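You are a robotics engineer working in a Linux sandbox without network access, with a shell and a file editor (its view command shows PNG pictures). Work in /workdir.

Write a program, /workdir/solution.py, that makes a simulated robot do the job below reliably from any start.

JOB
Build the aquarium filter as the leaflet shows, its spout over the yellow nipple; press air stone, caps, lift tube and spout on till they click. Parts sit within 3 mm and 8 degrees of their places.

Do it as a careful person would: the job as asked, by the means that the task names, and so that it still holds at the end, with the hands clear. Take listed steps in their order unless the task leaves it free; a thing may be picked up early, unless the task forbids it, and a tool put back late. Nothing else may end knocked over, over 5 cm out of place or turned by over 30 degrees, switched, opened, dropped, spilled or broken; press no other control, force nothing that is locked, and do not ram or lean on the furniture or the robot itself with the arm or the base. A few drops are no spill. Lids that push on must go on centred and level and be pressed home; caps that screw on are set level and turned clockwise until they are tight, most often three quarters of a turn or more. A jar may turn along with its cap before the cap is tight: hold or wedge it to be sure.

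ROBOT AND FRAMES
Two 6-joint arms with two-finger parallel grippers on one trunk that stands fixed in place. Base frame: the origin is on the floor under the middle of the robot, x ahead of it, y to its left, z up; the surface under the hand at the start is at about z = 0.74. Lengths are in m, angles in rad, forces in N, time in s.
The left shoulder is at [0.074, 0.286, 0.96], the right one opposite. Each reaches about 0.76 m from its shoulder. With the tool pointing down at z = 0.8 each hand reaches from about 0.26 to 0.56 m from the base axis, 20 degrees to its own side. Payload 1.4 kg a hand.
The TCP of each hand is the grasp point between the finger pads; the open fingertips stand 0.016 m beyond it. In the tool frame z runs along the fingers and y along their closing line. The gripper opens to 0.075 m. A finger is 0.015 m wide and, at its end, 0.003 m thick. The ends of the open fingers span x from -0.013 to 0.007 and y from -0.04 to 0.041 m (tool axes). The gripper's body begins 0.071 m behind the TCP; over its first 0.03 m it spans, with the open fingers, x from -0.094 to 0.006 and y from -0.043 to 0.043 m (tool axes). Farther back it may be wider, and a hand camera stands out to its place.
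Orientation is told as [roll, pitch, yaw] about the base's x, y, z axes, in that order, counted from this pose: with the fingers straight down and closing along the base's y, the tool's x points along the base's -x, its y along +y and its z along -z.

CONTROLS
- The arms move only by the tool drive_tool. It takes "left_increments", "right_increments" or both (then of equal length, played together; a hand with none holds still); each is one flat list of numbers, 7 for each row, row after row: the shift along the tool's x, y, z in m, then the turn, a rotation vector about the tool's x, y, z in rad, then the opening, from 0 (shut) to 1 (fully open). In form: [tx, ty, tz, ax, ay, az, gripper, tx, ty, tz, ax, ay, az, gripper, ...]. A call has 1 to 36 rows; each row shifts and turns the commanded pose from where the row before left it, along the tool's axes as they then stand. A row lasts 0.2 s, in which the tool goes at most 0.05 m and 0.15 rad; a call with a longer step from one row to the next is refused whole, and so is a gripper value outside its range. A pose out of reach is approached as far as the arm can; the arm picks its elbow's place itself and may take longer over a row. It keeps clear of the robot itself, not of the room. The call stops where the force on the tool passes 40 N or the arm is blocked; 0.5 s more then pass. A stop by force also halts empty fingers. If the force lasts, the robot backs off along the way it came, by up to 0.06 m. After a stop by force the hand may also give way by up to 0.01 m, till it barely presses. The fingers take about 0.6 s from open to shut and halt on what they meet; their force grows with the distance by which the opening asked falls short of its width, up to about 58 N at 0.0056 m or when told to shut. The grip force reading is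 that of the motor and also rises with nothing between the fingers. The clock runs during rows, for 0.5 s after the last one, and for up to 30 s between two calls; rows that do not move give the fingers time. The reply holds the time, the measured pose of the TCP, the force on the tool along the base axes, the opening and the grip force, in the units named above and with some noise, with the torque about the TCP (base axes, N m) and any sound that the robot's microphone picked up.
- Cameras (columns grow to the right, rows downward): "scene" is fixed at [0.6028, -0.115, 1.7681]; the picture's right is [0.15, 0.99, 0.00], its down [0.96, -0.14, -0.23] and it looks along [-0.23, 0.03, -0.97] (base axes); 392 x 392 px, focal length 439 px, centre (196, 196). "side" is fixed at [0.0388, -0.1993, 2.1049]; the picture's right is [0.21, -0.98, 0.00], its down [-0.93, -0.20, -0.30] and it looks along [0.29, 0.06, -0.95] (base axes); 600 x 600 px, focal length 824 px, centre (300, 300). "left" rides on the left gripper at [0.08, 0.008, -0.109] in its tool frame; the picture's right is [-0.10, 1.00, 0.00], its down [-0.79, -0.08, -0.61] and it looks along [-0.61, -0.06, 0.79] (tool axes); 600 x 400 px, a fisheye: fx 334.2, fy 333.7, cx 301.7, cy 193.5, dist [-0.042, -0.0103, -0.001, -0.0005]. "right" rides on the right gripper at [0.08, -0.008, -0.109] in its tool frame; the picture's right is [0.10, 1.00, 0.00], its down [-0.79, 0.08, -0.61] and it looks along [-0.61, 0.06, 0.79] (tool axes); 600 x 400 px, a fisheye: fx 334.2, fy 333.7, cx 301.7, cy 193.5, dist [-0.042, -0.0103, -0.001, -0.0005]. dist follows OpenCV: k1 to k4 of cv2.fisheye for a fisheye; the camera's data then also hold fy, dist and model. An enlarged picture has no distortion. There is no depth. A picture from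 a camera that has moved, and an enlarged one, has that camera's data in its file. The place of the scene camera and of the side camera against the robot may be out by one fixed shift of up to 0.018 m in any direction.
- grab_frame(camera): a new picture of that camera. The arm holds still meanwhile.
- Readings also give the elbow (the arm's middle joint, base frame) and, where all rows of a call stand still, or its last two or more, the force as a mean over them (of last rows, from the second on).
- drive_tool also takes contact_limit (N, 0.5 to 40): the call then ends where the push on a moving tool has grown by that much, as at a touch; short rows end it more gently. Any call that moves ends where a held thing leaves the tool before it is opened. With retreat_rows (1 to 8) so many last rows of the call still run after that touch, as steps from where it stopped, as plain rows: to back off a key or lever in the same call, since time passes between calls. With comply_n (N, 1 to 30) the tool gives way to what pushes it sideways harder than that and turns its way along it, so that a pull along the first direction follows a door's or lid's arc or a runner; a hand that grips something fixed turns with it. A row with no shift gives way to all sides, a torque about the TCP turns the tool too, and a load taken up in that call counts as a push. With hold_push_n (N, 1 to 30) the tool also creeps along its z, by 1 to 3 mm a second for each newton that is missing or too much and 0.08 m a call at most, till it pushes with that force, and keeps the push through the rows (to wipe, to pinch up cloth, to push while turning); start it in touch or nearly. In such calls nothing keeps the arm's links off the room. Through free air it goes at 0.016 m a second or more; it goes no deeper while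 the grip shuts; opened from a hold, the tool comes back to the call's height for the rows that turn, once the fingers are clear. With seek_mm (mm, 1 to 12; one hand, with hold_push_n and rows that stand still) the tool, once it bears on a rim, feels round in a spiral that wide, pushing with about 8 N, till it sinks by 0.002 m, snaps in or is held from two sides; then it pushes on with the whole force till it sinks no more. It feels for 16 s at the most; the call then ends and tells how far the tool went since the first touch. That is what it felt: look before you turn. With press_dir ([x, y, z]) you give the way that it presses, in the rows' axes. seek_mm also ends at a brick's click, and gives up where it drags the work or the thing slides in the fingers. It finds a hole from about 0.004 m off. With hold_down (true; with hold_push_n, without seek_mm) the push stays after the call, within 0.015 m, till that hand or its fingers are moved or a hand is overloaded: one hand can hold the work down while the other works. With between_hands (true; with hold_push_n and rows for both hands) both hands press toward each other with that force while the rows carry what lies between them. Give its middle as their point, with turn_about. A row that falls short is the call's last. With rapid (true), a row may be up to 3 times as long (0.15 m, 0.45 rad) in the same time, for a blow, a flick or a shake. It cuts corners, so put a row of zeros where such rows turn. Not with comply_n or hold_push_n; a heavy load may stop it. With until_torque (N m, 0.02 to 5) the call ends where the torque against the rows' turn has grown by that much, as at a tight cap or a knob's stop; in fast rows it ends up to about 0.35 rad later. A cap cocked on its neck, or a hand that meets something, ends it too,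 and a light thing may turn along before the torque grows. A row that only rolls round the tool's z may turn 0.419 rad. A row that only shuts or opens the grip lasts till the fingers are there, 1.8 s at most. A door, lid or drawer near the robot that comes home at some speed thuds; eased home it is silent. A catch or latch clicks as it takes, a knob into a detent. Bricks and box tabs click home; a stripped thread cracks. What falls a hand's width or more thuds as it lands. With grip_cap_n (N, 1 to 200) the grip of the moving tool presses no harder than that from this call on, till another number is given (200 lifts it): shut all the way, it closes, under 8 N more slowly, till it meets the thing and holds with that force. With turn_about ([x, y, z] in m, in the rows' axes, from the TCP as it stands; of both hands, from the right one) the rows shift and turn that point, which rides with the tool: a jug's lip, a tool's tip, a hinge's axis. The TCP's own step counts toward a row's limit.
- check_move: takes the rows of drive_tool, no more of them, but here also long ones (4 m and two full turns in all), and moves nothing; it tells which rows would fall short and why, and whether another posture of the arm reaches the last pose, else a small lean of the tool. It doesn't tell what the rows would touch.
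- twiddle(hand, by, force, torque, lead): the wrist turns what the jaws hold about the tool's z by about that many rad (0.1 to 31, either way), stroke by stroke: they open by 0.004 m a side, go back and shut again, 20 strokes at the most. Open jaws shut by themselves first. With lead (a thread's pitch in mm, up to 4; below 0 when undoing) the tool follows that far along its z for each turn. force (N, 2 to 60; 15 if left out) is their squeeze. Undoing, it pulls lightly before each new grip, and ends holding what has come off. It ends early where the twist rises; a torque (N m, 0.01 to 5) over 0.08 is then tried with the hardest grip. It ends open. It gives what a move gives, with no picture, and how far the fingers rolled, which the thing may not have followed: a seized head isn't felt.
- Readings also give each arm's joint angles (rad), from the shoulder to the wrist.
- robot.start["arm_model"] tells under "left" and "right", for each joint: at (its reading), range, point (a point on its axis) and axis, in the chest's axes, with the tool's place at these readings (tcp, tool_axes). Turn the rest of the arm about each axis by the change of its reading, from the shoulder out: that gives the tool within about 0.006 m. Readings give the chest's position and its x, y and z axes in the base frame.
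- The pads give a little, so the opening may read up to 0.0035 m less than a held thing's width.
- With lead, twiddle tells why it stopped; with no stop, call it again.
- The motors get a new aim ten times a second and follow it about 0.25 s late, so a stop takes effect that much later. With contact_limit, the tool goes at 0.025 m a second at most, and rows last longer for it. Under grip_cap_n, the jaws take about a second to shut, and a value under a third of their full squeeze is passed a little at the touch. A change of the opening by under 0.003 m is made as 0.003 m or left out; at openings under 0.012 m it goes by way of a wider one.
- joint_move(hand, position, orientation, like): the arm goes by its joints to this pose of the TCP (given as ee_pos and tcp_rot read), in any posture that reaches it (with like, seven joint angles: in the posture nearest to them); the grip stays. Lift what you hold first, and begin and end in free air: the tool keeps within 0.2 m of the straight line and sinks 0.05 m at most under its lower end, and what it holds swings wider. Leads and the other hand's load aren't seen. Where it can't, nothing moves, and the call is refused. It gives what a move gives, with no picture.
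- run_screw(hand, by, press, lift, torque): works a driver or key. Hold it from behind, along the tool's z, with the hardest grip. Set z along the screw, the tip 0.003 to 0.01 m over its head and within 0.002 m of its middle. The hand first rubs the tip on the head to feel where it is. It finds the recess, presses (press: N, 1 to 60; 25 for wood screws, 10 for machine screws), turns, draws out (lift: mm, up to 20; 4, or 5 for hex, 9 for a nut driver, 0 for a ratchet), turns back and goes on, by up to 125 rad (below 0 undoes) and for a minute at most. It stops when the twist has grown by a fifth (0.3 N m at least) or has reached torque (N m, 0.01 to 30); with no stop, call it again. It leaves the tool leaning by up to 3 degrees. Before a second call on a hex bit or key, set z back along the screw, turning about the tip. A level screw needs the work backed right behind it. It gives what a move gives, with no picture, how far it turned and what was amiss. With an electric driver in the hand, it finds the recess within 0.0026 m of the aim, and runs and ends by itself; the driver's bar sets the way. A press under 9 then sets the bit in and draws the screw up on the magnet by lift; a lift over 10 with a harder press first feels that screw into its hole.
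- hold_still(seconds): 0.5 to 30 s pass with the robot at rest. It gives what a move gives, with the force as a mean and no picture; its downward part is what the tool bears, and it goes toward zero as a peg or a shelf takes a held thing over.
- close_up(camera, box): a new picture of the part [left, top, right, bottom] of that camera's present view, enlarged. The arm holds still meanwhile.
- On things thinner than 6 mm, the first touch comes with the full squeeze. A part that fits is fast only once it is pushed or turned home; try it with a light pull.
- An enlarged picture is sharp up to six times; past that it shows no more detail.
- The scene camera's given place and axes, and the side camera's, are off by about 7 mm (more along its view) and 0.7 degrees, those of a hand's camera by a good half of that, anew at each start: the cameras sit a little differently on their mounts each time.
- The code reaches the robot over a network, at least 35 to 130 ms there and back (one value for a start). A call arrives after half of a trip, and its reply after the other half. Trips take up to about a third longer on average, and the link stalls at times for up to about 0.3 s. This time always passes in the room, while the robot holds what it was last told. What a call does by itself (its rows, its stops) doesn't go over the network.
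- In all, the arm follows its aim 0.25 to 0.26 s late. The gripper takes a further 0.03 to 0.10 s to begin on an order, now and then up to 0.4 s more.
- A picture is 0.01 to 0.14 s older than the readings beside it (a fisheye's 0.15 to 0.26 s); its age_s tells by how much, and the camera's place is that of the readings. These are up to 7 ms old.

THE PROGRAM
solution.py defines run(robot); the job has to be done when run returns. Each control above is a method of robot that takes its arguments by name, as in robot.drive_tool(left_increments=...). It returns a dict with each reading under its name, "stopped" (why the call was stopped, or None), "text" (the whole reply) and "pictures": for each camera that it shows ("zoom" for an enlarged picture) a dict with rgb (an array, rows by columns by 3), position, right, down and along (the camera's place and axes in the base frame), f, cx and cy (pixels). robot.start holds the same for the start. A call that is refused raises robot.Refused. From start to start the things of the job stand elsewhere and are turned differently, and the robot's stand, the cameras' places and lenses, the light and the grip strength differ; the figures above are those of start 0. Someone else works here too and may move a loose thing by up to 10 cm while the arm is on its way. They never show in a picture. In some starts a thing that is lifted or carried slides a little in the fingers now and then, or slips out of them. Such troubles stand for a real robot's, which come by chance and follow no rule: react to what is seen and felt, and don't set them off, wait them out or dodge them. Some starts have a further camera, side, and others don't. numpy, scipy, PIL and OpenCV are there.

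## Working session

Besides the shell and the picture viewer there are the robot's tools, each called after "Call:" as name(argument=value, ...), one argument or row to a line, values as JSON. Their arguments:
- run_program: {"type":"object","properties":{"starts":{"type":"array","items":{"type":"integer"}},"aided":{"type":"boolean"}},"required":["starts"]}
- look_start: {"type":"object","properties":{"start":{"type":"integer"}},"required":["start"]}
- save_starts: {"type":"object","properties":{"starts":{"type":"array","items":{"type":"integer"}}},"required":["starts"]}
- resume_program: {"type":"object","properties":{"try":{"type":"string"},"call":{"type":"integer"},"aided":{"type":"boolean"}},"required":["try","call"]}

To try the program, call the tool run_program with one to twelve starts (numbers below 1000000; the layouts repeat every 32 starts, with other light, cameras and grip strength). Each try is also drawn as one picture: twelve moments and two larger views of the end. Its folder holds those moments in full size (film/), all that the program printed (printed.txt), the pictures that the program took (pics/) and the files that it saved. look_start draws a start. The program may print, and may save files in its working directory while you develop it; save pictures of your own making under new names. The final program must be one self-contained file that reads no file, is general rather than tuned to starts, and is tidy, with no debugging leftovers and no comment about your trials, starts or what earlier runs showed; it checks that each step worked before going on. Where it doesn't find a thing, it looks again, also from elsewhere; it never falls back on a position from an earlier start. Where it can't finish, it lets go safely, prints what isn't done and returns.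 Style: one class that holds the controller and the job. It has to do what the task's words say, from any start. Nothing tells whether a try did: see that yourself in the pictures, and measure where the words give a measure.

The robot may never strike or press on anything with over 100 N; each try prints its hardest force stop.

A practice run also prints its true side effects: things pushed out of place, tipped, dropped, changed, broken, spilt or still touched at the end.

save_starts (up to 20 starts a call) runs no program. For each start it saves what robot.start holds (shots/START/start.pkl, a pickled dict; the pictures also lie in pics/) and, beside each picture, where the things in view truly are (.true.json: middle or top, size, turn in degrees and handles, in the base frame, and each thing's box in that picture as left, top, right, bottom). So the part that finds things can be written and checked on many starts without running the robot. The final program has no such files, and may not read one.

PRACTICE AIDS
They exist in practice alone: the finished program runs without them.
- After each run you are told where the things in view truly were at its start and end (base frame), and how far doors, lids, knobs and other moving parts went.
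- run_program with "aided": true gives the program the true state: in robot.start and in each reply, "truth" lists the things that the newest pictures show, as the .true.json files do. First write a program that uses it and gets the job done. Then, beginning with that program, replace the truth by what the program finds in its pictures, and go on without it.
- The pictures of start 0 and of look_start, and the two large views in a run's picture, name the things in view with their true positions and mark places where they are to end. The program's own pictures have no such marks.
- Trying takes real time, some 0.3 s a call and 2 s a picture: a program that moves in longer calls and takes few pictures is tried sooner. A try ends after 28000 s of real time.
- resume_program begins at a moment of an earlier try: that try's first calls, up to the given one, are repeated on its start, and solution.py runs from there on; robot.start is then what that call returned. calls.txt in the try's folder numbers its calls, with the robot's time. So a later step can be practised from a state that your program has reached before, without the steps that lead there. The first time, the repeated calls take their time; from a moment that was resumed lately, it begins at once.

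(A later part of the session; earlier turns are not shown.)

```bash
cd /workdir && cat src/20_arm.py src/30_parts.py
```

```text
# ---------------------------------------------------------------- the arms

SIDE = {'left': 1.0, 'right': -1.0}
OTHER = {'left': 'right', 'right': 'left'}
ROOT = {hand: np.array([0.06, 0.3 * side, 0.96]) for hand, side in SIDE.items()}
SHOULDER, UPPER_ARM, WRIST = 0.02, 0.264, 0.074
FOREARM = np.array([-0.06, 0.0, 0.245])
PALM_TO_TCP = np.array([0.044, 0.0, 0.1663])
JOINT_LOW = np.array([-2.0, -1.536, 0.4, -1.536, -1.4, -2.059])
JOINT_HIGH = np.array([2.0, 2.059, 3.05, 1.536, 1.4, 2.059])
PARKED = {hand: np.array([side * 0.9, -0.25, 1.9, 1.35, 0, 0]) for hand, side in SIDE.items()}
WIDEST = 0.075
STIFFNESS = np.array([80.0, 80.0, 80.0, 10.0, 10.0, 10.0])
FRICTION_LAG = np.array([0.004, 0.012, 0.010, 0.006, 0.006, 0.005])

# The errors of an arm, with their spreads: its mount, then for each joint the offset, the sag per
# N m, the play and the change as the elbow straightens, and last the mount of the hand's camera.
ARM_SPREAD = np.array([0.012] * 3 + [0.015] * 3 + [0.03] * 3 + [0.06] * 3 + [0.0005] * 3
                      + [0.003] * 3 + [0.0006] * 6 + [0.02, 0.06, 0.1, 0.04, 0.005, 0.005]
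                      + [0.003] * 3 + [0.005] * 3)
SAG = np.array([1.7, 1.0, 0.8, 5.5, 5.5, 5.5]) / 1000
PLAY = np.array([2.6, 2.6, 2.6, 1.8, 2.1, 1.9]) / 1000
USUAL_ERRORS = np.concatenate([np.zeros(6), SAG, PLAY, np.zeros(6)])
CAMERA_SPREAD = np.array([0.015] * 3 + [0.012] * 3)


def chain(hand, q):
    """The tool's pose at these joint angles, each joint's axis and a point on it."""
    yaw = rz(q[0])
    pitch = yaw @ ry(q[1] + q[2] + q[3])
    turn = pitch @ rx(q[4]) @ rz(q[5])
    shoulder = ROOT[hand] + SHOULDER * yaw[:, 0]
    elbow = shoulder + UPPER_ARM * (yaw @ ry(q[1]))[:, 2]
    wrist = elbow + yaw @ ry(q[1] + q[2]) @ FOREARM
    palm = wrist + WRIST * pitch[:, 2]
    axes = np.array([UP, yaw[:, 1], yaw[:, 1], yaw[:, 1], pitch[:, 0], turn[:, 2]])
    points = np.array([ROOT[hand], shoulder, elbow, wrist, palm, palm])
    return frame(turn, palm + turn @ PALM_TO_TCP), axes, points


def forward(hand, q):
    return chain(hand, q)[0]


def backward(hand, tool):
    """Joint angles for a tool pose, or for many; the arm is stretched toward one too far off."""
    x, y, z = np.moveaxis(tool[..., :3, 3] - tool[..., :3, :3] @ PALM_TO_TCP - ROOT[hand], -1, 0)
    yaw = np.arctan2(y, x)
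    ahead = np.cos(yaw) * tool[..., 0, 2] + np.sin(yaw) * tool[..., 1, 2]
    aside = [np.cos(yaw) * tool[..., 1, i] - np.sin(yaw) * tool[..., 0, i] for i in range(3)]
    pitch = np.arctan2(ahead, tool[..., 2, 2]) % (2 * np.pi)
    out = np.hypot(x, y) - SHOULDER - WRIST * np.sin(pitch)
    up = z - WRIST * np.cos(pitch)
    a, b = UPPER_ARM, np.hypot(FOREARM[0], FOREARM[2])
    bend = np.arccos(np.clip((out * out + up * up - a * a - b * b) / (2 * a * b), -1, 1))
    lift = np.arctan2(out, up) - np.arctan2(b * np.sin(bend), a + b * np.cos(bend))
    elbow = bend - np.arctan2(FOREARM[0], FOREARM[2])
    lean = np.arctan2(-aside[2], np.hypot(aside[0], aside[1]))
    roll = np.arctan2(aside[0], aside[1])
    return np.stack([yaw, lift, elbow, pitch - lift - elbow, lean, roll], -1)


def joint_room(q):
    return np.minimum(q - JOINT_LOW, JOINT_HIGH - q).min(-1)


def joint_line(a, b, count):
    return list(np.linspace(a, b, count + 1)[1:])


def point_jacobian(hand, q, point):
    _, axes, points = chain(hand, q)
    return np.cross(axes, point - points).T


def read_joints(reply, hand):
    """The six joint angles of a reply, sharpened by its finer reading of the TCP."""
    a, sign = reply[hand + '_joint angles'], -SIDE[hand]
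    q = np.array([sign * a[0], a[1], a[3], a[4], sign * (a[5] - np.pi / 2), sign * a[6]])
    tcp = forward(hand, q)[:3, 3]
    slope = point_jacobian(hand, q, tcp)
    miss = np.array(reply[hand + '_ee_pos']) - tcp
    return q + slope.T @ np.linalg.solve(slope @ slope.T + 0.01 * np.eye(3), miss)


def weight_torques(hand, q):
    """Roughly what each joint bears of the arm's own weight."""
    tool, axes, points = chain(hand, q)
    middles = (points + np.vstack([points[1:], tool[:3, 3] - 0.036 * tool[:3, 0]])) / 2
    weights = np.array([[0.0], [12.7], [8.8], [4.4], [3.9], [5.9]])
    beyond = np.triu(np.ones((6, 6)))
    moments = beyond @ (weights * middles) - beyond @ weights * points
    return axes[:, 1] * moments[:, 0] - axes[:, 0] * moments[:, 1]


def error_causes(hand, q, heading=0.0, push=0.0):
    """How far each joint is off its reading for one unit of each of the joints' errors."""
    torques = weight_torques(hand, q) - heading * FRICTION_LAG * STIFFNESS / 2 - 0.7 * push
    return np.hstack([np.eye(6), np.diag(torques), np.diag(np.tanh(torques / 0.06)),
                      np.eye(6) * min(max(1 - q[2], 0), 0.5)])


def gripper_corners(opening):
    """The hand as convex pieces, each by its corners in the tool frame."""
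    finger = ([(6.5, 16, 2.5), (-5, 16, 2.5), (6.5, -12, 8.5), (-30, -12, 8.5)],
              [(6.5, -12, 8.5), (-30, -12, 8.5), (-55, -36, 17), (6.5, -52, 23), (6.5, -68, 23),
               (-55, -68, 23), (-55, -52, 23)],
              [(-55, -36, 17), (-92, -52, 23), (-92, -68, 23), (-55, -68, 23), (-55, -52, 23)])
    pieces = [[(x, side * (opening / MM / 2 + y), z) for x, z, thick in part for y in (0, thick)]
              for part in finger for side in (1, -1)]
    boxes = (((-94, 7), (-45, 45), (-92, -62)), ((-76, -12), (-32, 32), (-200, -90)),
             ((-15, 76), (-12, 12), (-129, -113)))
    pieces += [list(itertools.product(*box)) for box in boxes]
    camera = ((88, -103), (101, -121), (85, -134), (71, -116))
    pieces.append([(x, y, z) for x, z in camera for y in (-23, 23)])
    return [np.array(corners) * MM for corners in pieces]


def hull_planes(corners):
    return np.unique(ConvexHull(corners).equations.round(6), axis=0)


def hull_distance(planes, points):
    return (planes[:, :3] @ points.T + planes[:, 3:]).max(0)


def hull_hides(planes, points, eye):
    """Which of the points a convex body hides from the eye."""
    a = planes[:, :3] @ points.T + planes[:, 3:]
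    b = planes[:, :3] @ eye[:, None] + planes[:, 3:]
    t = a / (a - b + 1e-15)
    enter = np.where((a > 0) & (b <= 0), t, 0).max(0)
    leave = np.where((a <= 0) & (b > 0), t, 1).min(0)
    return ~((a > 0) & (b > 0)).any(0) & (enter < leave)


SHUT_HAND = [hull_planes(corners) for corners in gripper_corners(0)]
FINGER_PLANES, BODY_PLANES = SHUT_HAND[0:6:2], SHUT_HAND[6:]


def finger_distance(opening, points):
    """How far points in the tool frame are from the nearer finger."""
    folded = np.column_stack([points[:, 0], abs(points[:, 1]) - opening / 2, points[:, 2]])
    return np.min([hull_distance(planes, folded) for planes in FINGER_PLANES], 0)


def body_distance(points):
    return np.min([hull_distance(planes, points) for planes in BODY_PLANES], 0)


def segment_distance(a, b, points):
    share = np.clip((points - a) @ (b - a) / ((b - a) @ (b - a)), 0, 1)
    return norm(points - a - share[:, None] * (b - a), axis=1)


# ---------------------------------------------------------------- the parts

GREEN, BLUE, BLACK, YELLOW, CREAM, SKY, WHITE, CLEAR, GREY = range(9)
POST_SPACING, POST_TOP, PLATE_TOP = 60 * MM, 139 * MM, 21.3 * MM


def lathe(colour, profile, pose=np.eye(4), core=(0, 0)):
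    """A turned body from its (radius, height) profile in mm; a core spreads it into a slab."""
    return Record(colour=colour, profile=np.array(profile) * MM, pose=pose,
                  core=np.array(core) * MM)


def bead(colour, radius, height):
    return lathe(colour, [(10.6, 0), (radius - 2, 0), (radius, 2), (radius, height - 2),
                          (radius - 2, height), (10.6, height), (8.6, height - 2), (8.6, 2)])


def post(side):
    return lathe(GREY, [(0, 21.3), (8, 21.3), (8, 134.3), (5.2, 139), (0, 139)],
                 shift(0, side * POST_SPACING, 0))


# Each part stands as it is built in, with its origin at its foot; nipple and nozzle point to -x.
# Its last body is the one by whose colour it is sought.
SHAPES = {
    'base': [lathe(BLACK, [(0, 0), (24, 0), (25, 1), (25, 20.3), (24, 21.3), (0, 21.3)],
                   core=(15, 70)),
             post(1), post(-1),
             lathe(BLACK, [(0, 21.3), (10.5, 21.3), (10.5, 31.9), (9.1, 33.3), (2.1, 33.3),
                           (2.1, 42.4), (0, 42.4)]),
             lathe(YELLOW, [(0, 21.3), (7, 21.3), (7, 25.3), (3, 25.3), (3, 36), (1.8, 37.2),
                            (0, 37.2)], shift(-30 * MM, 0, 0))],
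    'air stone': [lathe(WHITE, [(3.3, 0), (7, 0), (7, 10.5), (2.3, 10.5), (2.3, 1)]),
                  lathe(SKY, [(0, 10.5), (7.1, 10.5), (7.1, 26.7), (5.3, 28.5), (0, 28.5)])],
    'cup': [lathe(GREEN, [(8.6, 0), (28, 0), (28, 35.5), (26, 35.5), (24.5, 34), (24.5, 4),
                          (8.6, 4)])],
    'ring': [bead(CREAM, 23, 25)],
    'lid': [lathe(GREEN, [(8.6, 0), (24, 0), (24, 6), (28, 6), (28, 13.5), (8.6, 13.5)])],
    'black sponge': [bead(BLACK, 28, 35)],
    'blue sponge': [bead(BLUE, 28, 25)],
    'cap': [lathe(BLACK, [(8.3, 0), (13.2, 0), (13.2, 11.2), (11, 16.7), (0, 16.7), (0, 13),
                          (8.3, 13)])],
    'lift tube': [lathe(GREEN, [(12.3, 0), (16.8, 0), (16.8, 11.8), (10.8, 11.8), (10.8, 1.5)]),
                  lathe(CLEAR, [(11.5, 11.8), (12.5, 11.8), (12.5, 145), (11.5, 145)])],
    'spout': [lathe(GREEN, [(8, 10), (10.4, 10), (10.4, 35.8), (8, 35.8)],
                    frame(ry(-np.pi / 2), (0, 0, 26 * MM))),
              lathe(GREEN, [(14.4, 0), (16.2, 0), (16.2, 34.2), (10.8, 42), (0, 42), (0, 14),
                            (12.9, 14), (12.9, 1.5)])],
}


def middle_of(body):
    return moved(body.pose, (body.profile[:, 1].min() + body.profile[:, 1].max()) / 2 * UP)


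def round_about(body, radius, step):
    """Directions round a lathe body, about a step apart, and the centre that each starts from."""
    count = int(min(max(2 * np.pi * radius / step, 8), 120))
    angles = (np.arange(count) + 0.5) * 2 * np.pi / count
    ways = np.column_stack([np.cos(angles), np.sin(angles)])
    centres = np.sign(ways) * body.core
    if body.core.any():
        for way in np.array([(1, 0), (-1, 0), (0, 1), (0, -1)]):
            along = way[::-1] * body.core
            spread = np.linspace(-1, 1, int(min(max(2 * norm(along) / step, 2), 60)))[:, None]
            ways = np.vstack([ways, way + 0 * spread])
            centres = np.vstack([centres, way * body.core + spread * along])
    return ways, centres


def surface(shape, step):
    """Points all over a shape."""
    points = []
    for body in shape:
        for a, b in zip(body.profile, np.roll(body.profile, -1, 0)):
            for radius, z in np.linspace(a, b, int(norm(b - a) / step) + 1, endpoint=False):
                ways, centres = round_about(body, radius, step)
                ring = np.column_stack([centres + radius * ways, np.full(len(ways), z)])
                points.append(moved(body.pose, ring))
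    return np.vstack(points)


def lathe_hides(body, points, eye):
    """Which of the points a lathe body hides from the eye, all in the body's frame."""
    ray = eye - points
    if body.core.any():
        high = np.append(body.core + 0.85 * body.profile[:, 0].max(), body.profile[:, 1].max() - MM)
        a, b = (high * (-1, -1, 0) - points) / ray, (high - points) / ray
        return np.maximum(np.minimum(a, b).max(1), 0) < np.maximum(a, b).min(1)
    radius, z = body.profile.T
    grow, rise = (np.roll(body.profile, -1, 0) - body.profile).T
    climb = np.where(abs(ray[:, 2:]) < 1e-7, 1e-7, ray[:, 2:])
    t0, t1 = (z - points[:, 2:]) / climb, np.where(abs(rise) < 1e-6, 1e-6, rise) / climb
    x0, y0 = points[:, :1] + t0 * ray[:, :1], points[:, 1:2] + t0 * ray[:, 1:2]
    x1, y1 = t1 * ray[:, :1], t1 * ray[:, 1:2]
    a = x1 * x1 + y1 * y1 - grow * grow + 1e-18
    b = x0 * x1 + y0 * y1 - radius * grow
    square = b * b - a * (x0 * x0 + y0 * y0 - radius * radius)
    root = np.sqrt(np.maximum(square, 0))
    hit = np.zeros(square.shape, bool)
    for s in ((-b - root) / a, (-b + root) / a):
        hit |= (square > 0) & (abs(s - 0.5) <= 0.5) & (abs(t0 + s * t1 - 0.5) < 0.5)
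    return hit.any(1)


def shape_hides(shape, pose, points, eye):
    hidden = np.zeros(len(points), bool)
    for body in shape:
        back = inverse(pose @ body.pose)
        local, origin = moved(back, points), moved(back, eye)
        low, high = body.profile.min(0), body.profile.max(0)
        middle = (low[1] + high[1]) / 2 * UP - origin
        ahead = (local - origin) @ middle / norm(local - origin, axis=1)
        size = np.hypot(high[0] + norm(body.core), (high[1] - low[1]) / 2)
        near = ~hidden & (middle @ middle - ahead ** 2 < size ** 2)
        if near.any():
            hidden[near] = lathe_hides(body, local[near], origin)
    return hidden


EDGE_POINT = np.dtype([('at', float, 3), ('along', float, 3), ('out', float, 3),
                       ('outline', bool), ('colour', int)])


def edge_points(body, centres, ways, radius, z, along, normal, outline):
    edges = np.zeros(len(ways), EDGE_POINT)
    edges['at'][:, :2], edges['at'][:, 2] = centres + radius * ways, z
    edges['out'][:, :2], edges['out'][:, 2] = normal[0] * ways, normal[1]
    edges['along'], edges['outline'], edges['colour'] = along, outline, body.colour
    return edges


def lathe_edges(body, eye, step):
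    """The rims and the flanks of a lathe body that face the eye."""
    eye = moved(inverse(body.pose), eye)
    sides = np.roll(body.profile, -1, 0) - body.profile
    normals = sides[:, ::-1] * (1, -1) / norm(sides, axis=1)[:, None]
    found = []
    for i, (radius, z) in enumerate(body.profile):
        before, after = normals[i - 1], normals[i]
        if radius > 0:
            ways, centres = round_about(body, radius, step)
            outward = ((eye[:2] - centres) * ways).sum(1) - radius
            first, second = (n[0] * outward + n[1] * (eye[2] - z) > 0 for n in (before, after))
            keep = first | second if sides[i - 1] @ after > 0 else first & second
            along = ways[keep] @ np.array([[0, 1, 0], [-1, 0, 0]])
            found.append(edge_points(body, centres[keep], ways[keep], radius, z, along,
                                     (before + after) / norm(before + after),
                                     (first != second)[keep]))
        count = int(min(norm(sides[i]) / step + 0.6, 50))
        if after[0] > 0.1 and count and not body.core.any():
            graze = (radius - after[1] / after[0] * (eye[2] - z)) / (norm(eye[:2]) + 1e-9)
            line = body.profile[i] + np.outer((np.arange(count) + 0.5) / count, sides[i])
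            for sign in (1, -1) if abs(graze) < 1 else ():
                way = rz(np.arctan2(eye[1], eye[0]) + sign * np.arccos(graze))[:2, 0]
                found.append(edge_points(body, 0, np.tile(way, (count, 1)), line[:, :1], line[:, 1],
                                         np.append(-after[1] * way, after[0]), after, True))
    return moved_edges(body.pose, np.concatenate(found, dtype=EDGE_POINT))


def moved_edges(pose, edges):
    edges = edges.copy()
    edges['at'] = moved(pose, edges['at'])
    for field in ('along', 'out'):
        edges[field] = edges[field] @ pose[:3, :3].T
    return edges


def shape_edges(shape, eye, step):
    """The edges of a shape that it does not hide itself, in its own frame."""
    edges = np.concatenate([lathe_edges(body, eye, step) for body in shape], dtype=EDGE_POINT)
    edges = edges[~shape_hides(shape, np.eye(4), edges['at'] + 0.2 * MM * edges['out'], eye)]
    across = np.cross(edges['at'] - eye, edges['along'])
    sign = np.where((across * edges['out']).sum(1) < 0, -1, 1)
    edges['out'] = across * (sign / (norm(across, axis=1) + 1e-12))[:, None]
    outline = np.flatnonzero(edges['outline'])
    behind = eye + 4 * (edges['at'] + 0.6 * MM * edges['out'] - eye)[outline]
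    edges['outline'][outline] = ~shape_hides(shape, np.eye(4), behind, eye)
    return edges
```

```bash
cd /workdir && cat src/35_job.py src/40_vision.py
```

```text
# ---------------------------------------------------------------- the leaflet's steps

def step_of(sides, seat, entry, holds, squeeze, clicks=False):
    """In mm: the height of the part's foot when seated and when it first meets what it goes
    on, and the (height, width) pairs at which it can be held."""
    return Record(sides=sides, seat=seat * MM, entry=entry * MM, depth=(entry - seat) * MM,
                  holds=np.array(holds) * MM, squeeze=squeeze, clicks=clicks)


MIDDLE, POSTS = (0,), (1, -1)
STEPS = {
    'air stone': step_of(MIDDLE, 35, 42.4, [(20, 14), (14, 14)], 30, clicks=True),
    'cup': step_of(POSTS, 22, 139, [(26, 56)], 20),
    'ring': step_of(POSTS, 26, 139, [(17, 46)], 20),
    'lid': step_of(POSTS, 52, 139, [(10, 56)], 20),
    'black sponge': step_of(POSTS, 66, 139, [(23, 56)], None),
    'blue sponge': step_of(POSTS, 101, 139, [(15, 56)], None),
    'cap': step_of(POSTS, 127.6, 139, [(8.5, 26.4)], 30, clicks=True),
    'lift tube': step_of(MIDDLE, 22.5, 63.5, [(128, 25), (100, 25), (65, 25), (30, 25)], 40,
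                         clicks=True),
    'spout': step_of(MIDDLE, 154, 167.5, [(26, 32.4)], 40, clicks=True),
}
SKIN = {kind: surface(shape, 6 * MM) for kind, shape in SHAPES.items()}
HEIGHT = {kind: skin[:, 2].max() for kind, skin in SKIN.items()}

# The room that the leaflet's stand takes behind the filter's base.
LEAFLET = np.array([(x, y, z) for x, z in ((0.157, 0), (0.311, 0.267), (0.325, 0.267), (0.325, 0))
                    for y in (-0.21, 0.21)])
SPINS = np.array([frame(rz(angle)) for angle in np.radians(np.arange(0, 360, 15))])
HOVER = 0.045
FULL_PRESS = 34
ATTEMPTS = 9
GAPES = (18 * MM, 10 * MM)
GRIP_TILTS = np.radians([*range(0, 360, 6), -51, -52.5, -55.5, -57])
GRIP_DEPTHS = {0: 0.0, 6: 0.15, 10: 0.4, 12.5: 0.7, 14.5: 1.1, 16.5: 2.0}


def pinches_of(kind):
    """Where the pads can take a part: a frame whose y is their closing line, a width and a cost."""
    pinches = [(shift(0, 0, height), width, 0.3 * i)
               for i, (height, width) in enumerate(STEPS[kind].holds)]
    square = (np.pi / 2, -np.pi / 2)
    if kind == 'spout':
        middle, width, _ = pinches[0]
        pinches += [(middle @ frame(rz(angle)), width, 0) for angle in (0.5, -0.5, np.pi)]
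        for angle in square:
            pinches += [(middle @ frame(rz(angle), (-9.8 * MM, 0, 0)), 52 * MM, 0.3),
                        (middle @ frame(rx(angle), (-27 * MM, 0, 0)), 20.8 * MM, 1.2),
                        (frame(rz(angle), (0, 0, 6 * MM)), width, 1)]
    if kind in ('air stone', 'spout'):
        pinches += [(frame(rx(angle), HEIGHT[kind] / 2 * UP), HEIGHT[kind], 1) for angle in square]
    return pinches


def grips_of(kind):
    """The ways to hold a part: the tool's poses in the part's frame, the width and a cost.

    A round part may be spun about its axis in any of them; the spout's nozzle fixes the spin.
    """
    grips, spins = [], SPINS[:1] if kind == 'spout' else SPINS
    for pinch, width, cost in pinches_of(kind):
        corners = np.vstack(gripper_corners(min(width + GAPES[0], WIDEST)))
        corners = corners[ConvexHull(corners).vertices]
        for tilt, depth in itertools.product(GRIP_TILTS, GRIP_DEPTHS):
            pose = pinch @ frame(ry(tilt) @ FINGERS_DOWN) @ shift(0, 0, -depth * MM)
            own = moved(inverse(pose), SKIN[kind])
            if finger_distance(width, own).min() > -MM and body_distance(own).min() > 5 * MM:
                grips.append(Record(poses=spins @ pose, width=width, corners=corners,
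                                    cost=cost + GRIP_DEPTHS[depth]))
    return grips


def hand_room(hand, q, tool, opening, world):
    """The least distance of a hand and its forearm from the obstacles, up to 3 cm."""
    local = (tool[:3, :3].T @ (world.points - tool[:3, 3]).T).T
    x, y, z = abs(local - (0.005, 0, -0.092)).T - world.pads
    near = (x < 0.13) & (y < 0.09) & (z < 0.14)
    gaps = np.minimum(finger_distance(opening, local[near]), body_distance(local[near]))
    room = (gaps - world.pads[near]).min(initial=0.03)
    joints = chain(hand, q)[2]
    tall = world.points[:, 2] + world.pads > joints[2:5, 2].min() - 0.08
    for a, b in zip(joints[2:4], joints[3:5]) if room > 0 else ():
        gaps = segment_distance(a, b, world.points[tall]) - world.pads[tall] - 0.05
        room = gaps.min(initial=room)
    return room


def part_room(kind, pose, world):
    """The least distance of the cylinder round a part from the obstacles."""
    local = moved(inverse(pose), world.points)
    aside = norm(local[:, :2], axis=1) - norm(SKIN[kind][:, :2], axis=1).max()
    beyond = abs(local[:, 2] - HEIGHT[kind] / 2) - HEIGHT[kind] / 2
    return (np.maximum(aside, beyond) - world.pads).min()


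def free_height(tool, corners):
    """How far the lowest of a tool's corners is above the table; for one pose or for many."""
    return (tool[..., 2, :3] @ corners.T).min(-1) + tool[..., 2, 3] - TABLE


def strain(q):
    """How awkward a posture is; infinite where the arm cannot take it."""
    room = joint_room(q)
    cost = 0.06 / np.maximum(room, 0.01) + 0.15 * q[..., 4] ** 2 + 0.08 * q[..., 5] ** 2
    return np.where(room > 0.03, cost + 4 * np.maximum(1.1 - q[..., 2], 0) ** 2, np.inf)


def press_limit(hand, q, point):
    """The hardest downward push at a point for which the command can still lead the joints."""
    lead = -point_jacobian(hand, q, point)[2] / STIFFNESS
    room = np.where(lead > 0, JOINT_HIGH - q, q - JOINT_LOW)
    return min(FULL_PRESS, 0.6 / norm(lead @ chain(hand, q)[1]), *(room / (abs(lead) + 1e-6)))


def move_floors(sites):
    """Each hand and grip with the least that it can cost at the sites, the cheapest first."""
    own = np.array([grip.cost for grip in GRIPS[sites[0].kind]])
    return sorted((floor, hand, index) for hand in SIDE
                  for index, floor in enumerate(own + sum(site.least[hand] for site in sites)))


def rests_of(kind):
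    """The ways in which a part can rest: pose, turns worth telling apart, and likelihood."""
    turns = {'base': 48, 'spout': 24}.get(kind, 1)
    slim = kind in ('air stone', 'lift tube', 'spout')
    ways = [(np.eye(3), turns, 0.9 if slim else 1)]
    if kind in ('air stone', 'cup', 'lid', 'cap', 'spout'):
        ways.append((ry(np.pi), turns, 0.9))
    if kind == 'spout':
        ways += [(ry(np.pi / 2) @ rz(side * (np.pi / 2 + 0.175)), 24, 1) for side in (1, -1)]
    elif kind == 'lift tube':
        ways.append((ry(np.pi / 2 + 0.032), 90, 1))
    elif kind not in ('base', 'lid'):
        ways.append((ry(np.pi / 2), 16, 1 if slim else 0.85))
    return [(frame(turn, (TABLE - (SKIN[kind] @ turn[2]).min()) * UP
                   - (1, 1, 0) * turn[:, 2] * HEIGHT[kind] / 2), *rest) for turn, *rest in ways]


def resting_spread(pose, doubt, turn):
    """How far a resting part may be off its pose; one on its side may also have rolled."""
    tilt = 0.002 if abs(pose[2, 2]) > 0.9 else 0.03
    return doubt, doubt, 0.2 * MM + 0.02 * tilt, tilt, tilt, turn


def rest_poses(kind, place):
    """The poses in which a part may be put down at a place, to be taken anew."""
    return [frame(rz(angle), place * (1, 1, 0)) @ rest for rest, count, _ in RESTS[kind]
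            if abs(rest[2, 2]) < 0.5 or rest[2, 2] > 0 and kind not in ('air stone', 'lift tube')
            for angle in np.arange(min(count, 8)) * np.pi / 4]


GRIPS = {kind: grips_of(kind) for kind in STEPS}
RESTS = {kind: rests_of(kind) for kind in SHAPES}


# Where a hand looks from: x, y (to its own side), height, heading, forward tilt and side lean.
SURVEY = [(0.28, 0.24, 0.28, -0.2, -0.1, 0.0), (0.46, 0.30, 0.25, -0.4, 0.5, 0.3),
          (0.48, 0.32, 0.20, -1.7, 0.1, 0.4), (0.40, 0.18, 0.24, -1.3, 0.4, -0.1),
          (0.38, 0.08, 0.23, 0.7, 0.1, -0.2), (0.30, 0.04, 0.24, -0.4, 0.3, 0.0),
          (0.28, 0.20, 0.14, -0.3, 0.6, -0.2)]


# ---------------------------------------------------------------- pictures

# Each colour's range of log(green / red), log(blue / green) and brightness, with the table as
# white, and how softly each of the three ends.
PALETTE = np.float32([
    [(0.28, -0.62, -9.0), (9.0, -0.09, 9.0), (0.14, 0.07, 1.0)],
    [(0.30, 0.35, -9.0), (9.0, 9.0, 9.0), (0.15, 0.10, 1.0)],
    [(-0.14, -0.20, -9.0), (0.38, 0.24, 0.45), (0.10, 0.08, 0.25)],
    [(-0.35, -9.0, 0.25), (-0.05, -0.70, 9.0), (0.06, 0.30, 0.10)],
    [(-0.12, -0.28, 0.30), (0.00, -0.025, 9.0), (0.04, 0.03, 0.20)],
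    [(0.15, 0.10, 0.30), (1.10, 0.36, 9.0), (0.12, 0.08, 0.15)],
    [(-0.08, -0.07, 0.40), (0.10, 0.07, 9.0), (0.06, 0.05, 0.20)],
    [(0.09, -0.20, 0.42), (0.40, -0.015, 9.0), (0.06, 0.04, 0.20)],
    [(-0.05, -0.08, -9.0), (0.50, 0.22, 0.60), (0.08, 0.06, 0.25)]])
GOOD_MATCH, POOR_MATCH, GOOD_RATING = 0.4, 0.25, 0.22
CELL = 3 * MM
GROUND = np.stack(np.broadcast_arrays(np.arange(0.15, 0.9, CELL)[:, None],
                                      np.arange(-0.62, 0.62, CELL), TABLE), -1)


def make_view(picture):
    u, _, v = np.linalg.svd(np.column_stack([picture['right'], picture['down'], picture['along']]))
    return Record(rgb=np.float32(picture['rgb']), pose=frame(u @ v, picture['position']),
                  focal=np.array([picture['f'], picture.get('fy', picture['f'])], float),
                  centre=np.array([picture['cx'], picture['cy']]) - 0.5, lens=picture.get('dist'))


def bent(lens, angle):
    s = angle * angle
    return angle * (1 + s * (lens[0] + s * (lens[1] + s * (lens[2] + s * lens[3]))))


def project(view, points):
    """Pixels of points that are given in the camera's frame."""
    if view.lens is None:
        return points[..., :2] / np.maximum(points[..., 2:], MM) * view.focal + view.centre
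    radius = norm(points[..., :2], axis=-1, keepdims=True) + 1e-12
    angle = np.minimum(np.arctan2(radius, points[..., 2:]), 1.5)
    return points[..., :2] * bent(view.lens, angle) / radius * view.focal + view.centre


def pixels_of(view, points):
    return project(view, moved(inverse(view.pose), points))


def ground_point(view, pixels, height):
    """Where the rays of pixels come down to a height over the table."""
    flat = (pixels - view.centre) / view.focal
    radius = norm(flat, axis=-1, keepdims=True) + 1e-12
    angles = np.linspace(0, 1.5, 200)
    angle = (np.arctan(radius) if view.lens is None
             else np.interp(radius, bent(view.lens, angles), angles))
    ray = np.concatenate([flat / radius * np.sin(angle), np.cos(angle)], -1) @ view.pose[:3, :3].T
    drop = np.minimum(ray[..., 2:], -0.01)
    return view.pose[:3, 3] + ray * (TABLE + height - view.pose[2, 3]) / drop


def in_picture(view, pixels, margin=4):
    size = np.array(view.rgb.shape[1::-1])
    return ((pixels > margin) & (pixels < size - 1 - margin)).all(-1)


def sample(image, pixels):
    return cv2.remap(image, np.float32(pixels), None, cv2.INTER_LINEAR,
                     borderMode=cv2.BORDER_REPLICATE)


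def edge_lines(view, seen, edges):
    """Pixels and outward normals of edge points, for their part's pose in the camera's frame."""
    points = moved(seen, edges['at'])
    pixels = project(view, points)
    along, out = (project(view, points + 1e-4 * edges[field] @ seen[:3, :3].T) - pixels
                  for field in ('along', 'out'))
    normals = along[:, ::-1] * (1, -1) / (norm(along, axis=1)[:, None] + 1e-12)
    return pixels, normals * np.where((normals * out).sum(1) < 0, -1, 1)[:, None]


def cross_sections(image, pixels, normals, reach):
    """The colours along each normal, from -reach to reach pixels."""
    lines = pixels[:, None] + np.arange(-reach, reach + 1.0)[:, None] * normals[:, None]
    aside = (normals[:, ::-1] * (1.2, -1.2))[:, None]
    return (sample(image, lines - aside) + sample(image, lines) + sample(image, lines + aside)) / 3


def table_colour(view):
    """The commonest pale colour where the table should be."""
    pixels = pixels_of(view, GROUND[40:160:2, 90:-90:2])
    colours = sample(view.rgb, pixels)[in_picture(view, pixels)] + 1
    pale = colours[colours.min(1) > 0.68 * colours.max(1)]
    pale = pale[pale.mean(1) > 0.65 * np.percentile(pale.mean(1), 90)]
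    return np.median(pale, 0) - 1


def colour_traits(rgb):
    soft = cv2.GaussianBlur(rgb, (0, 0), 0.9)
    red, green, blue = cv2.split(soft + 0.1)
    return cv2.merge([np.log(green / red), np.log(blue / green), soft.max(2)])


def likeness(traits, colours):
    """How well traits suit colours, from 0 to 1."""
    low, high, soft = np.moveaxis(PALETTE[colours], -2, 0)
    inside = np.minimum(traits - low, high - traits) / soft
    least = np.minimum(np.minimum(inside[..., 0], inside[..., 1]), inside[..., 2])
    return np.clip(least + 0.5, 0, 1)


def outline_scores(view, poses, edges, gap, most=90):
    """How well the picture shows the outline at each of the poses, to within the gap."""
    edges = edges[edges['outline']]
    edges = edges[::len(edges) // most + 1]
    seen = np.float32(inverse(view.pose) @ poses)
    inner, outer = (project(view, np.float32(edges['at'] + side * gap * edges['out'])
                            @ seen[:, :3, :3].transpose(0, 2, 1) + seen[:, None, :3, 3])
                    for side in (-1, 1))
    contrast = np.minimum(norm(sample(view.rgb, inner) - sample(view.rgb, outer), axis=2) / 0.3, 1)
    within, beyond = (likeness(sample(view.traits, pixels), edges['colour'])
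                      for pixels in (inner, outer))
    return ((0.1 + 0.9 * within) * contrast * (1 - 0.6 * beyond)).mean(1)


def nearest_edges(view, edges, pixels, normals, width):
    """For each edge point: how far off the picture's edge is, how clear, and its colour's fit."""
    reach = int(2 * width + 3)
    colours = cross_sections(view.rgb, pixels, normals, reach)
    change = norm(gaussian_filter1d(colours, 0.9, axis=1, order=1, mode='nearest'), axis=2)
    before, here, after = change[:, :-2], change[:, 1:-1], change[:, 2:]
    peak = (here > before) & (here >= after)
    offset = np.arange(1 - reach, reach) + np.where(
        peak, (before - after) / (2 * (before - 2 * here + after) - 1e-9), 0)
    grain = 0.012 + 0.02 * colours[:, 1:-1].mean(2)
    clear = peak * (here ** 2 / (here ** 2 + grain ** 2)) ** 2 * np.exp(-(offset / width) ** 2 / 2)
    inner = pixels[:, None] + (offset[..., None] - 2.2) * normals[:, None]
    suits = likeness(sample(view.traits, inner), edges['colour'][:, None])
    best = np.arange(len(edges)), (clear * (0.25 + suits)).argmax(1)
    return offset[best], clear[best], suits[best]


def fit_edges(view, pose, edges, hold, doubt):
    """Moves a part's pose, on a tether, till its edges lie on the picture's.

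    The fit tells what the edges alone say: gain @ twist = want, for a twist of the pose 'seen'.
    """
    start = seen = inverse(view.pose) @ pose
    scale = view.focal[0] / norm(moved(seen, edges['at'].mean(0)))
    fine = max(1.0, 0.25 * MM * scale)
    for width in [*np.geomspace(max(doubt * scale, 1.5 * fine), fine, 7), fine, fine]:
        pixels, normals = edge_lines(view, seen, edges)
        offset, clear, suits = nearest_edges(view, edges, pixels, normals, width)
        nearby = project(view, moved(seen, edges['at'] + 1e-5 * np.eye(3)[:, None]))
        pull = ((nearby - pixels) * normals).sum(2).T / 1e-5
        slope = np.column_stack([pull, np.cross(edges['at'], pull), edges['outline']])
        weight = clear * (0.3 + 0.7 * suits) * np.where(edges['outline'], 1, 0.4) / width ** 2
        normal, right = slope.T @ (weight[:, None] * slope), slope.T @ (weight * offset)
        halo = normal[:6, 6] / (normal[6, 6] + 0.3 ** -2)
        normal, right = normal[:6, :6] - np.outer(halo, normal[6, :6]), right[:6] - halo * right[6]
        step = np.linalg.solve(normal + hold, right - hold @ untwist(inverse(start) @ seen))
        seen = seen @ twist(step)
    floor = np.linalg.inv(tether(np.eye(4), [0.1 * MM + 0.1 / scale] * 3 + [0.002] * 3,
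                                 edges['at'].mean(0)))
    soften = np.linalg.inv(np.eye(6) + normal @ floor)
    gain = np.linalg.cholesky(soften @ normal + 1e-3 * np.eye(6)).T
    want = np.linalg.solve(gain.T, soften @ (right - normal @ step))
    beyond = likeness(sample(view.traits, (pixels + 3 * fine * normals)[None]), edges['colour'])[0]
    matches, outline = clear * (0.3 + 0.7 * suits), edges['outline']
    rating = ((clear * (0.1 + 0.9 * suits) * (1 - 0.6 * beyond))[outline].mean()
              * (0.85 + 0.3 * (clear[~outline] - 0.4).sum() / outline.sum()))
    return Record(pose=view.pose @ seen, seen=seen, gain=gain, want=want, rating=rating,
                  match=matches[outline].mean())


def colour_spots(views, kind):
    """Places over the table that have a part's colour in about its size, the plainest first."""
    body = SHAPES[kind][-1]
    ground = GROUND + moved(RESTS[kind][-1][0], middle_of(body))[2] * UP - TABLE * UP
    own, pale, count = 0, 0, 0.01
    for view in views:
        pixels = pixels_of(view, ground)
        inside, traits = in_picture(view, pixels), sample(view.traits, pixels)
        own += inside * likeness(traits, body.colour)
        pale += inside * likeness(traits, WHITE)
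        count += inside
    size = body.profile[:, 0].max() / CELL
    near, far = (cv2.GaussianBlur(own / count, (0, 0), scale * size) for scale in (0.7, 1.6))
    spots = (near - far) * (cv2.blur(pale / count, (45, 45)) > 0.1)
    peaks = (spots > 0.05) & (spots == cv2.dilate(spots, np.ones((9, 9))))
    return ground[peaks][np.argsort(-spots[peaks])]


def edges_of(view, kind, pose, pixels=4):
    eye = moved(inverse(pose), view.pose[:3, 3])
    return shape_edges(SHAPES[kind], eye, pixels * norm(eye) / view.focal[0])


def likely_poses(view, kind, spot):
    """For each way to rest, the poses near a spot that suit the view best, and its likelihood."""
    found, body = [], SHAPES[kind][-1]
    step = min(body.profile[:, 0].max() / 4, 3 * MM)
    for rest, turns, likelihood in RESTS[kind]:
        trials = []
        for angle in np.arange(turns) * 2 * np.pi / turns:
            pose = frame(rz(angle)) @ rest
            pose[:2, 3] += (spot - moved(pose, middle_of(body)))[:2]
            poses = nudged(pose, rz(angle).T[:2], (20 if kind == 'lift tube' else 5, 5), step)
            scores = outline_scores(view, poses, edges_of(view, kind, pose), 0.9 * step, 60)
            trials.append(Record(cost=-scores.max(), pose=poses[scores.argmax()]))
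        found += [(trial.pose, likelihood) for trial in sorted(trials, key=COST)[:3]
                  if trial.cost < -0.1]
    return found


def confirms(view, thing):
    """Whether a view shows the thing just where the estimate has it."""
    fit = view.fits.get(id(thing))
    return bool(fit) and fit.match > GOOD_MATCH and fit.strain < 40


def doubts(view, thing):
    return id(thing) in view.fits and not confirms(view, thing)


def denies(view, thing, match=POOR_MATCH, share=0.0):
    fit = view.fits.get(id(thing))
    return bool(fit) and fit.match < match and fit.share > share


def mean_rating(fits):
    return sum(fit.rating * fit.share for fit in fits) / (sum(fit.share for fit in fits) + 0.2)
```

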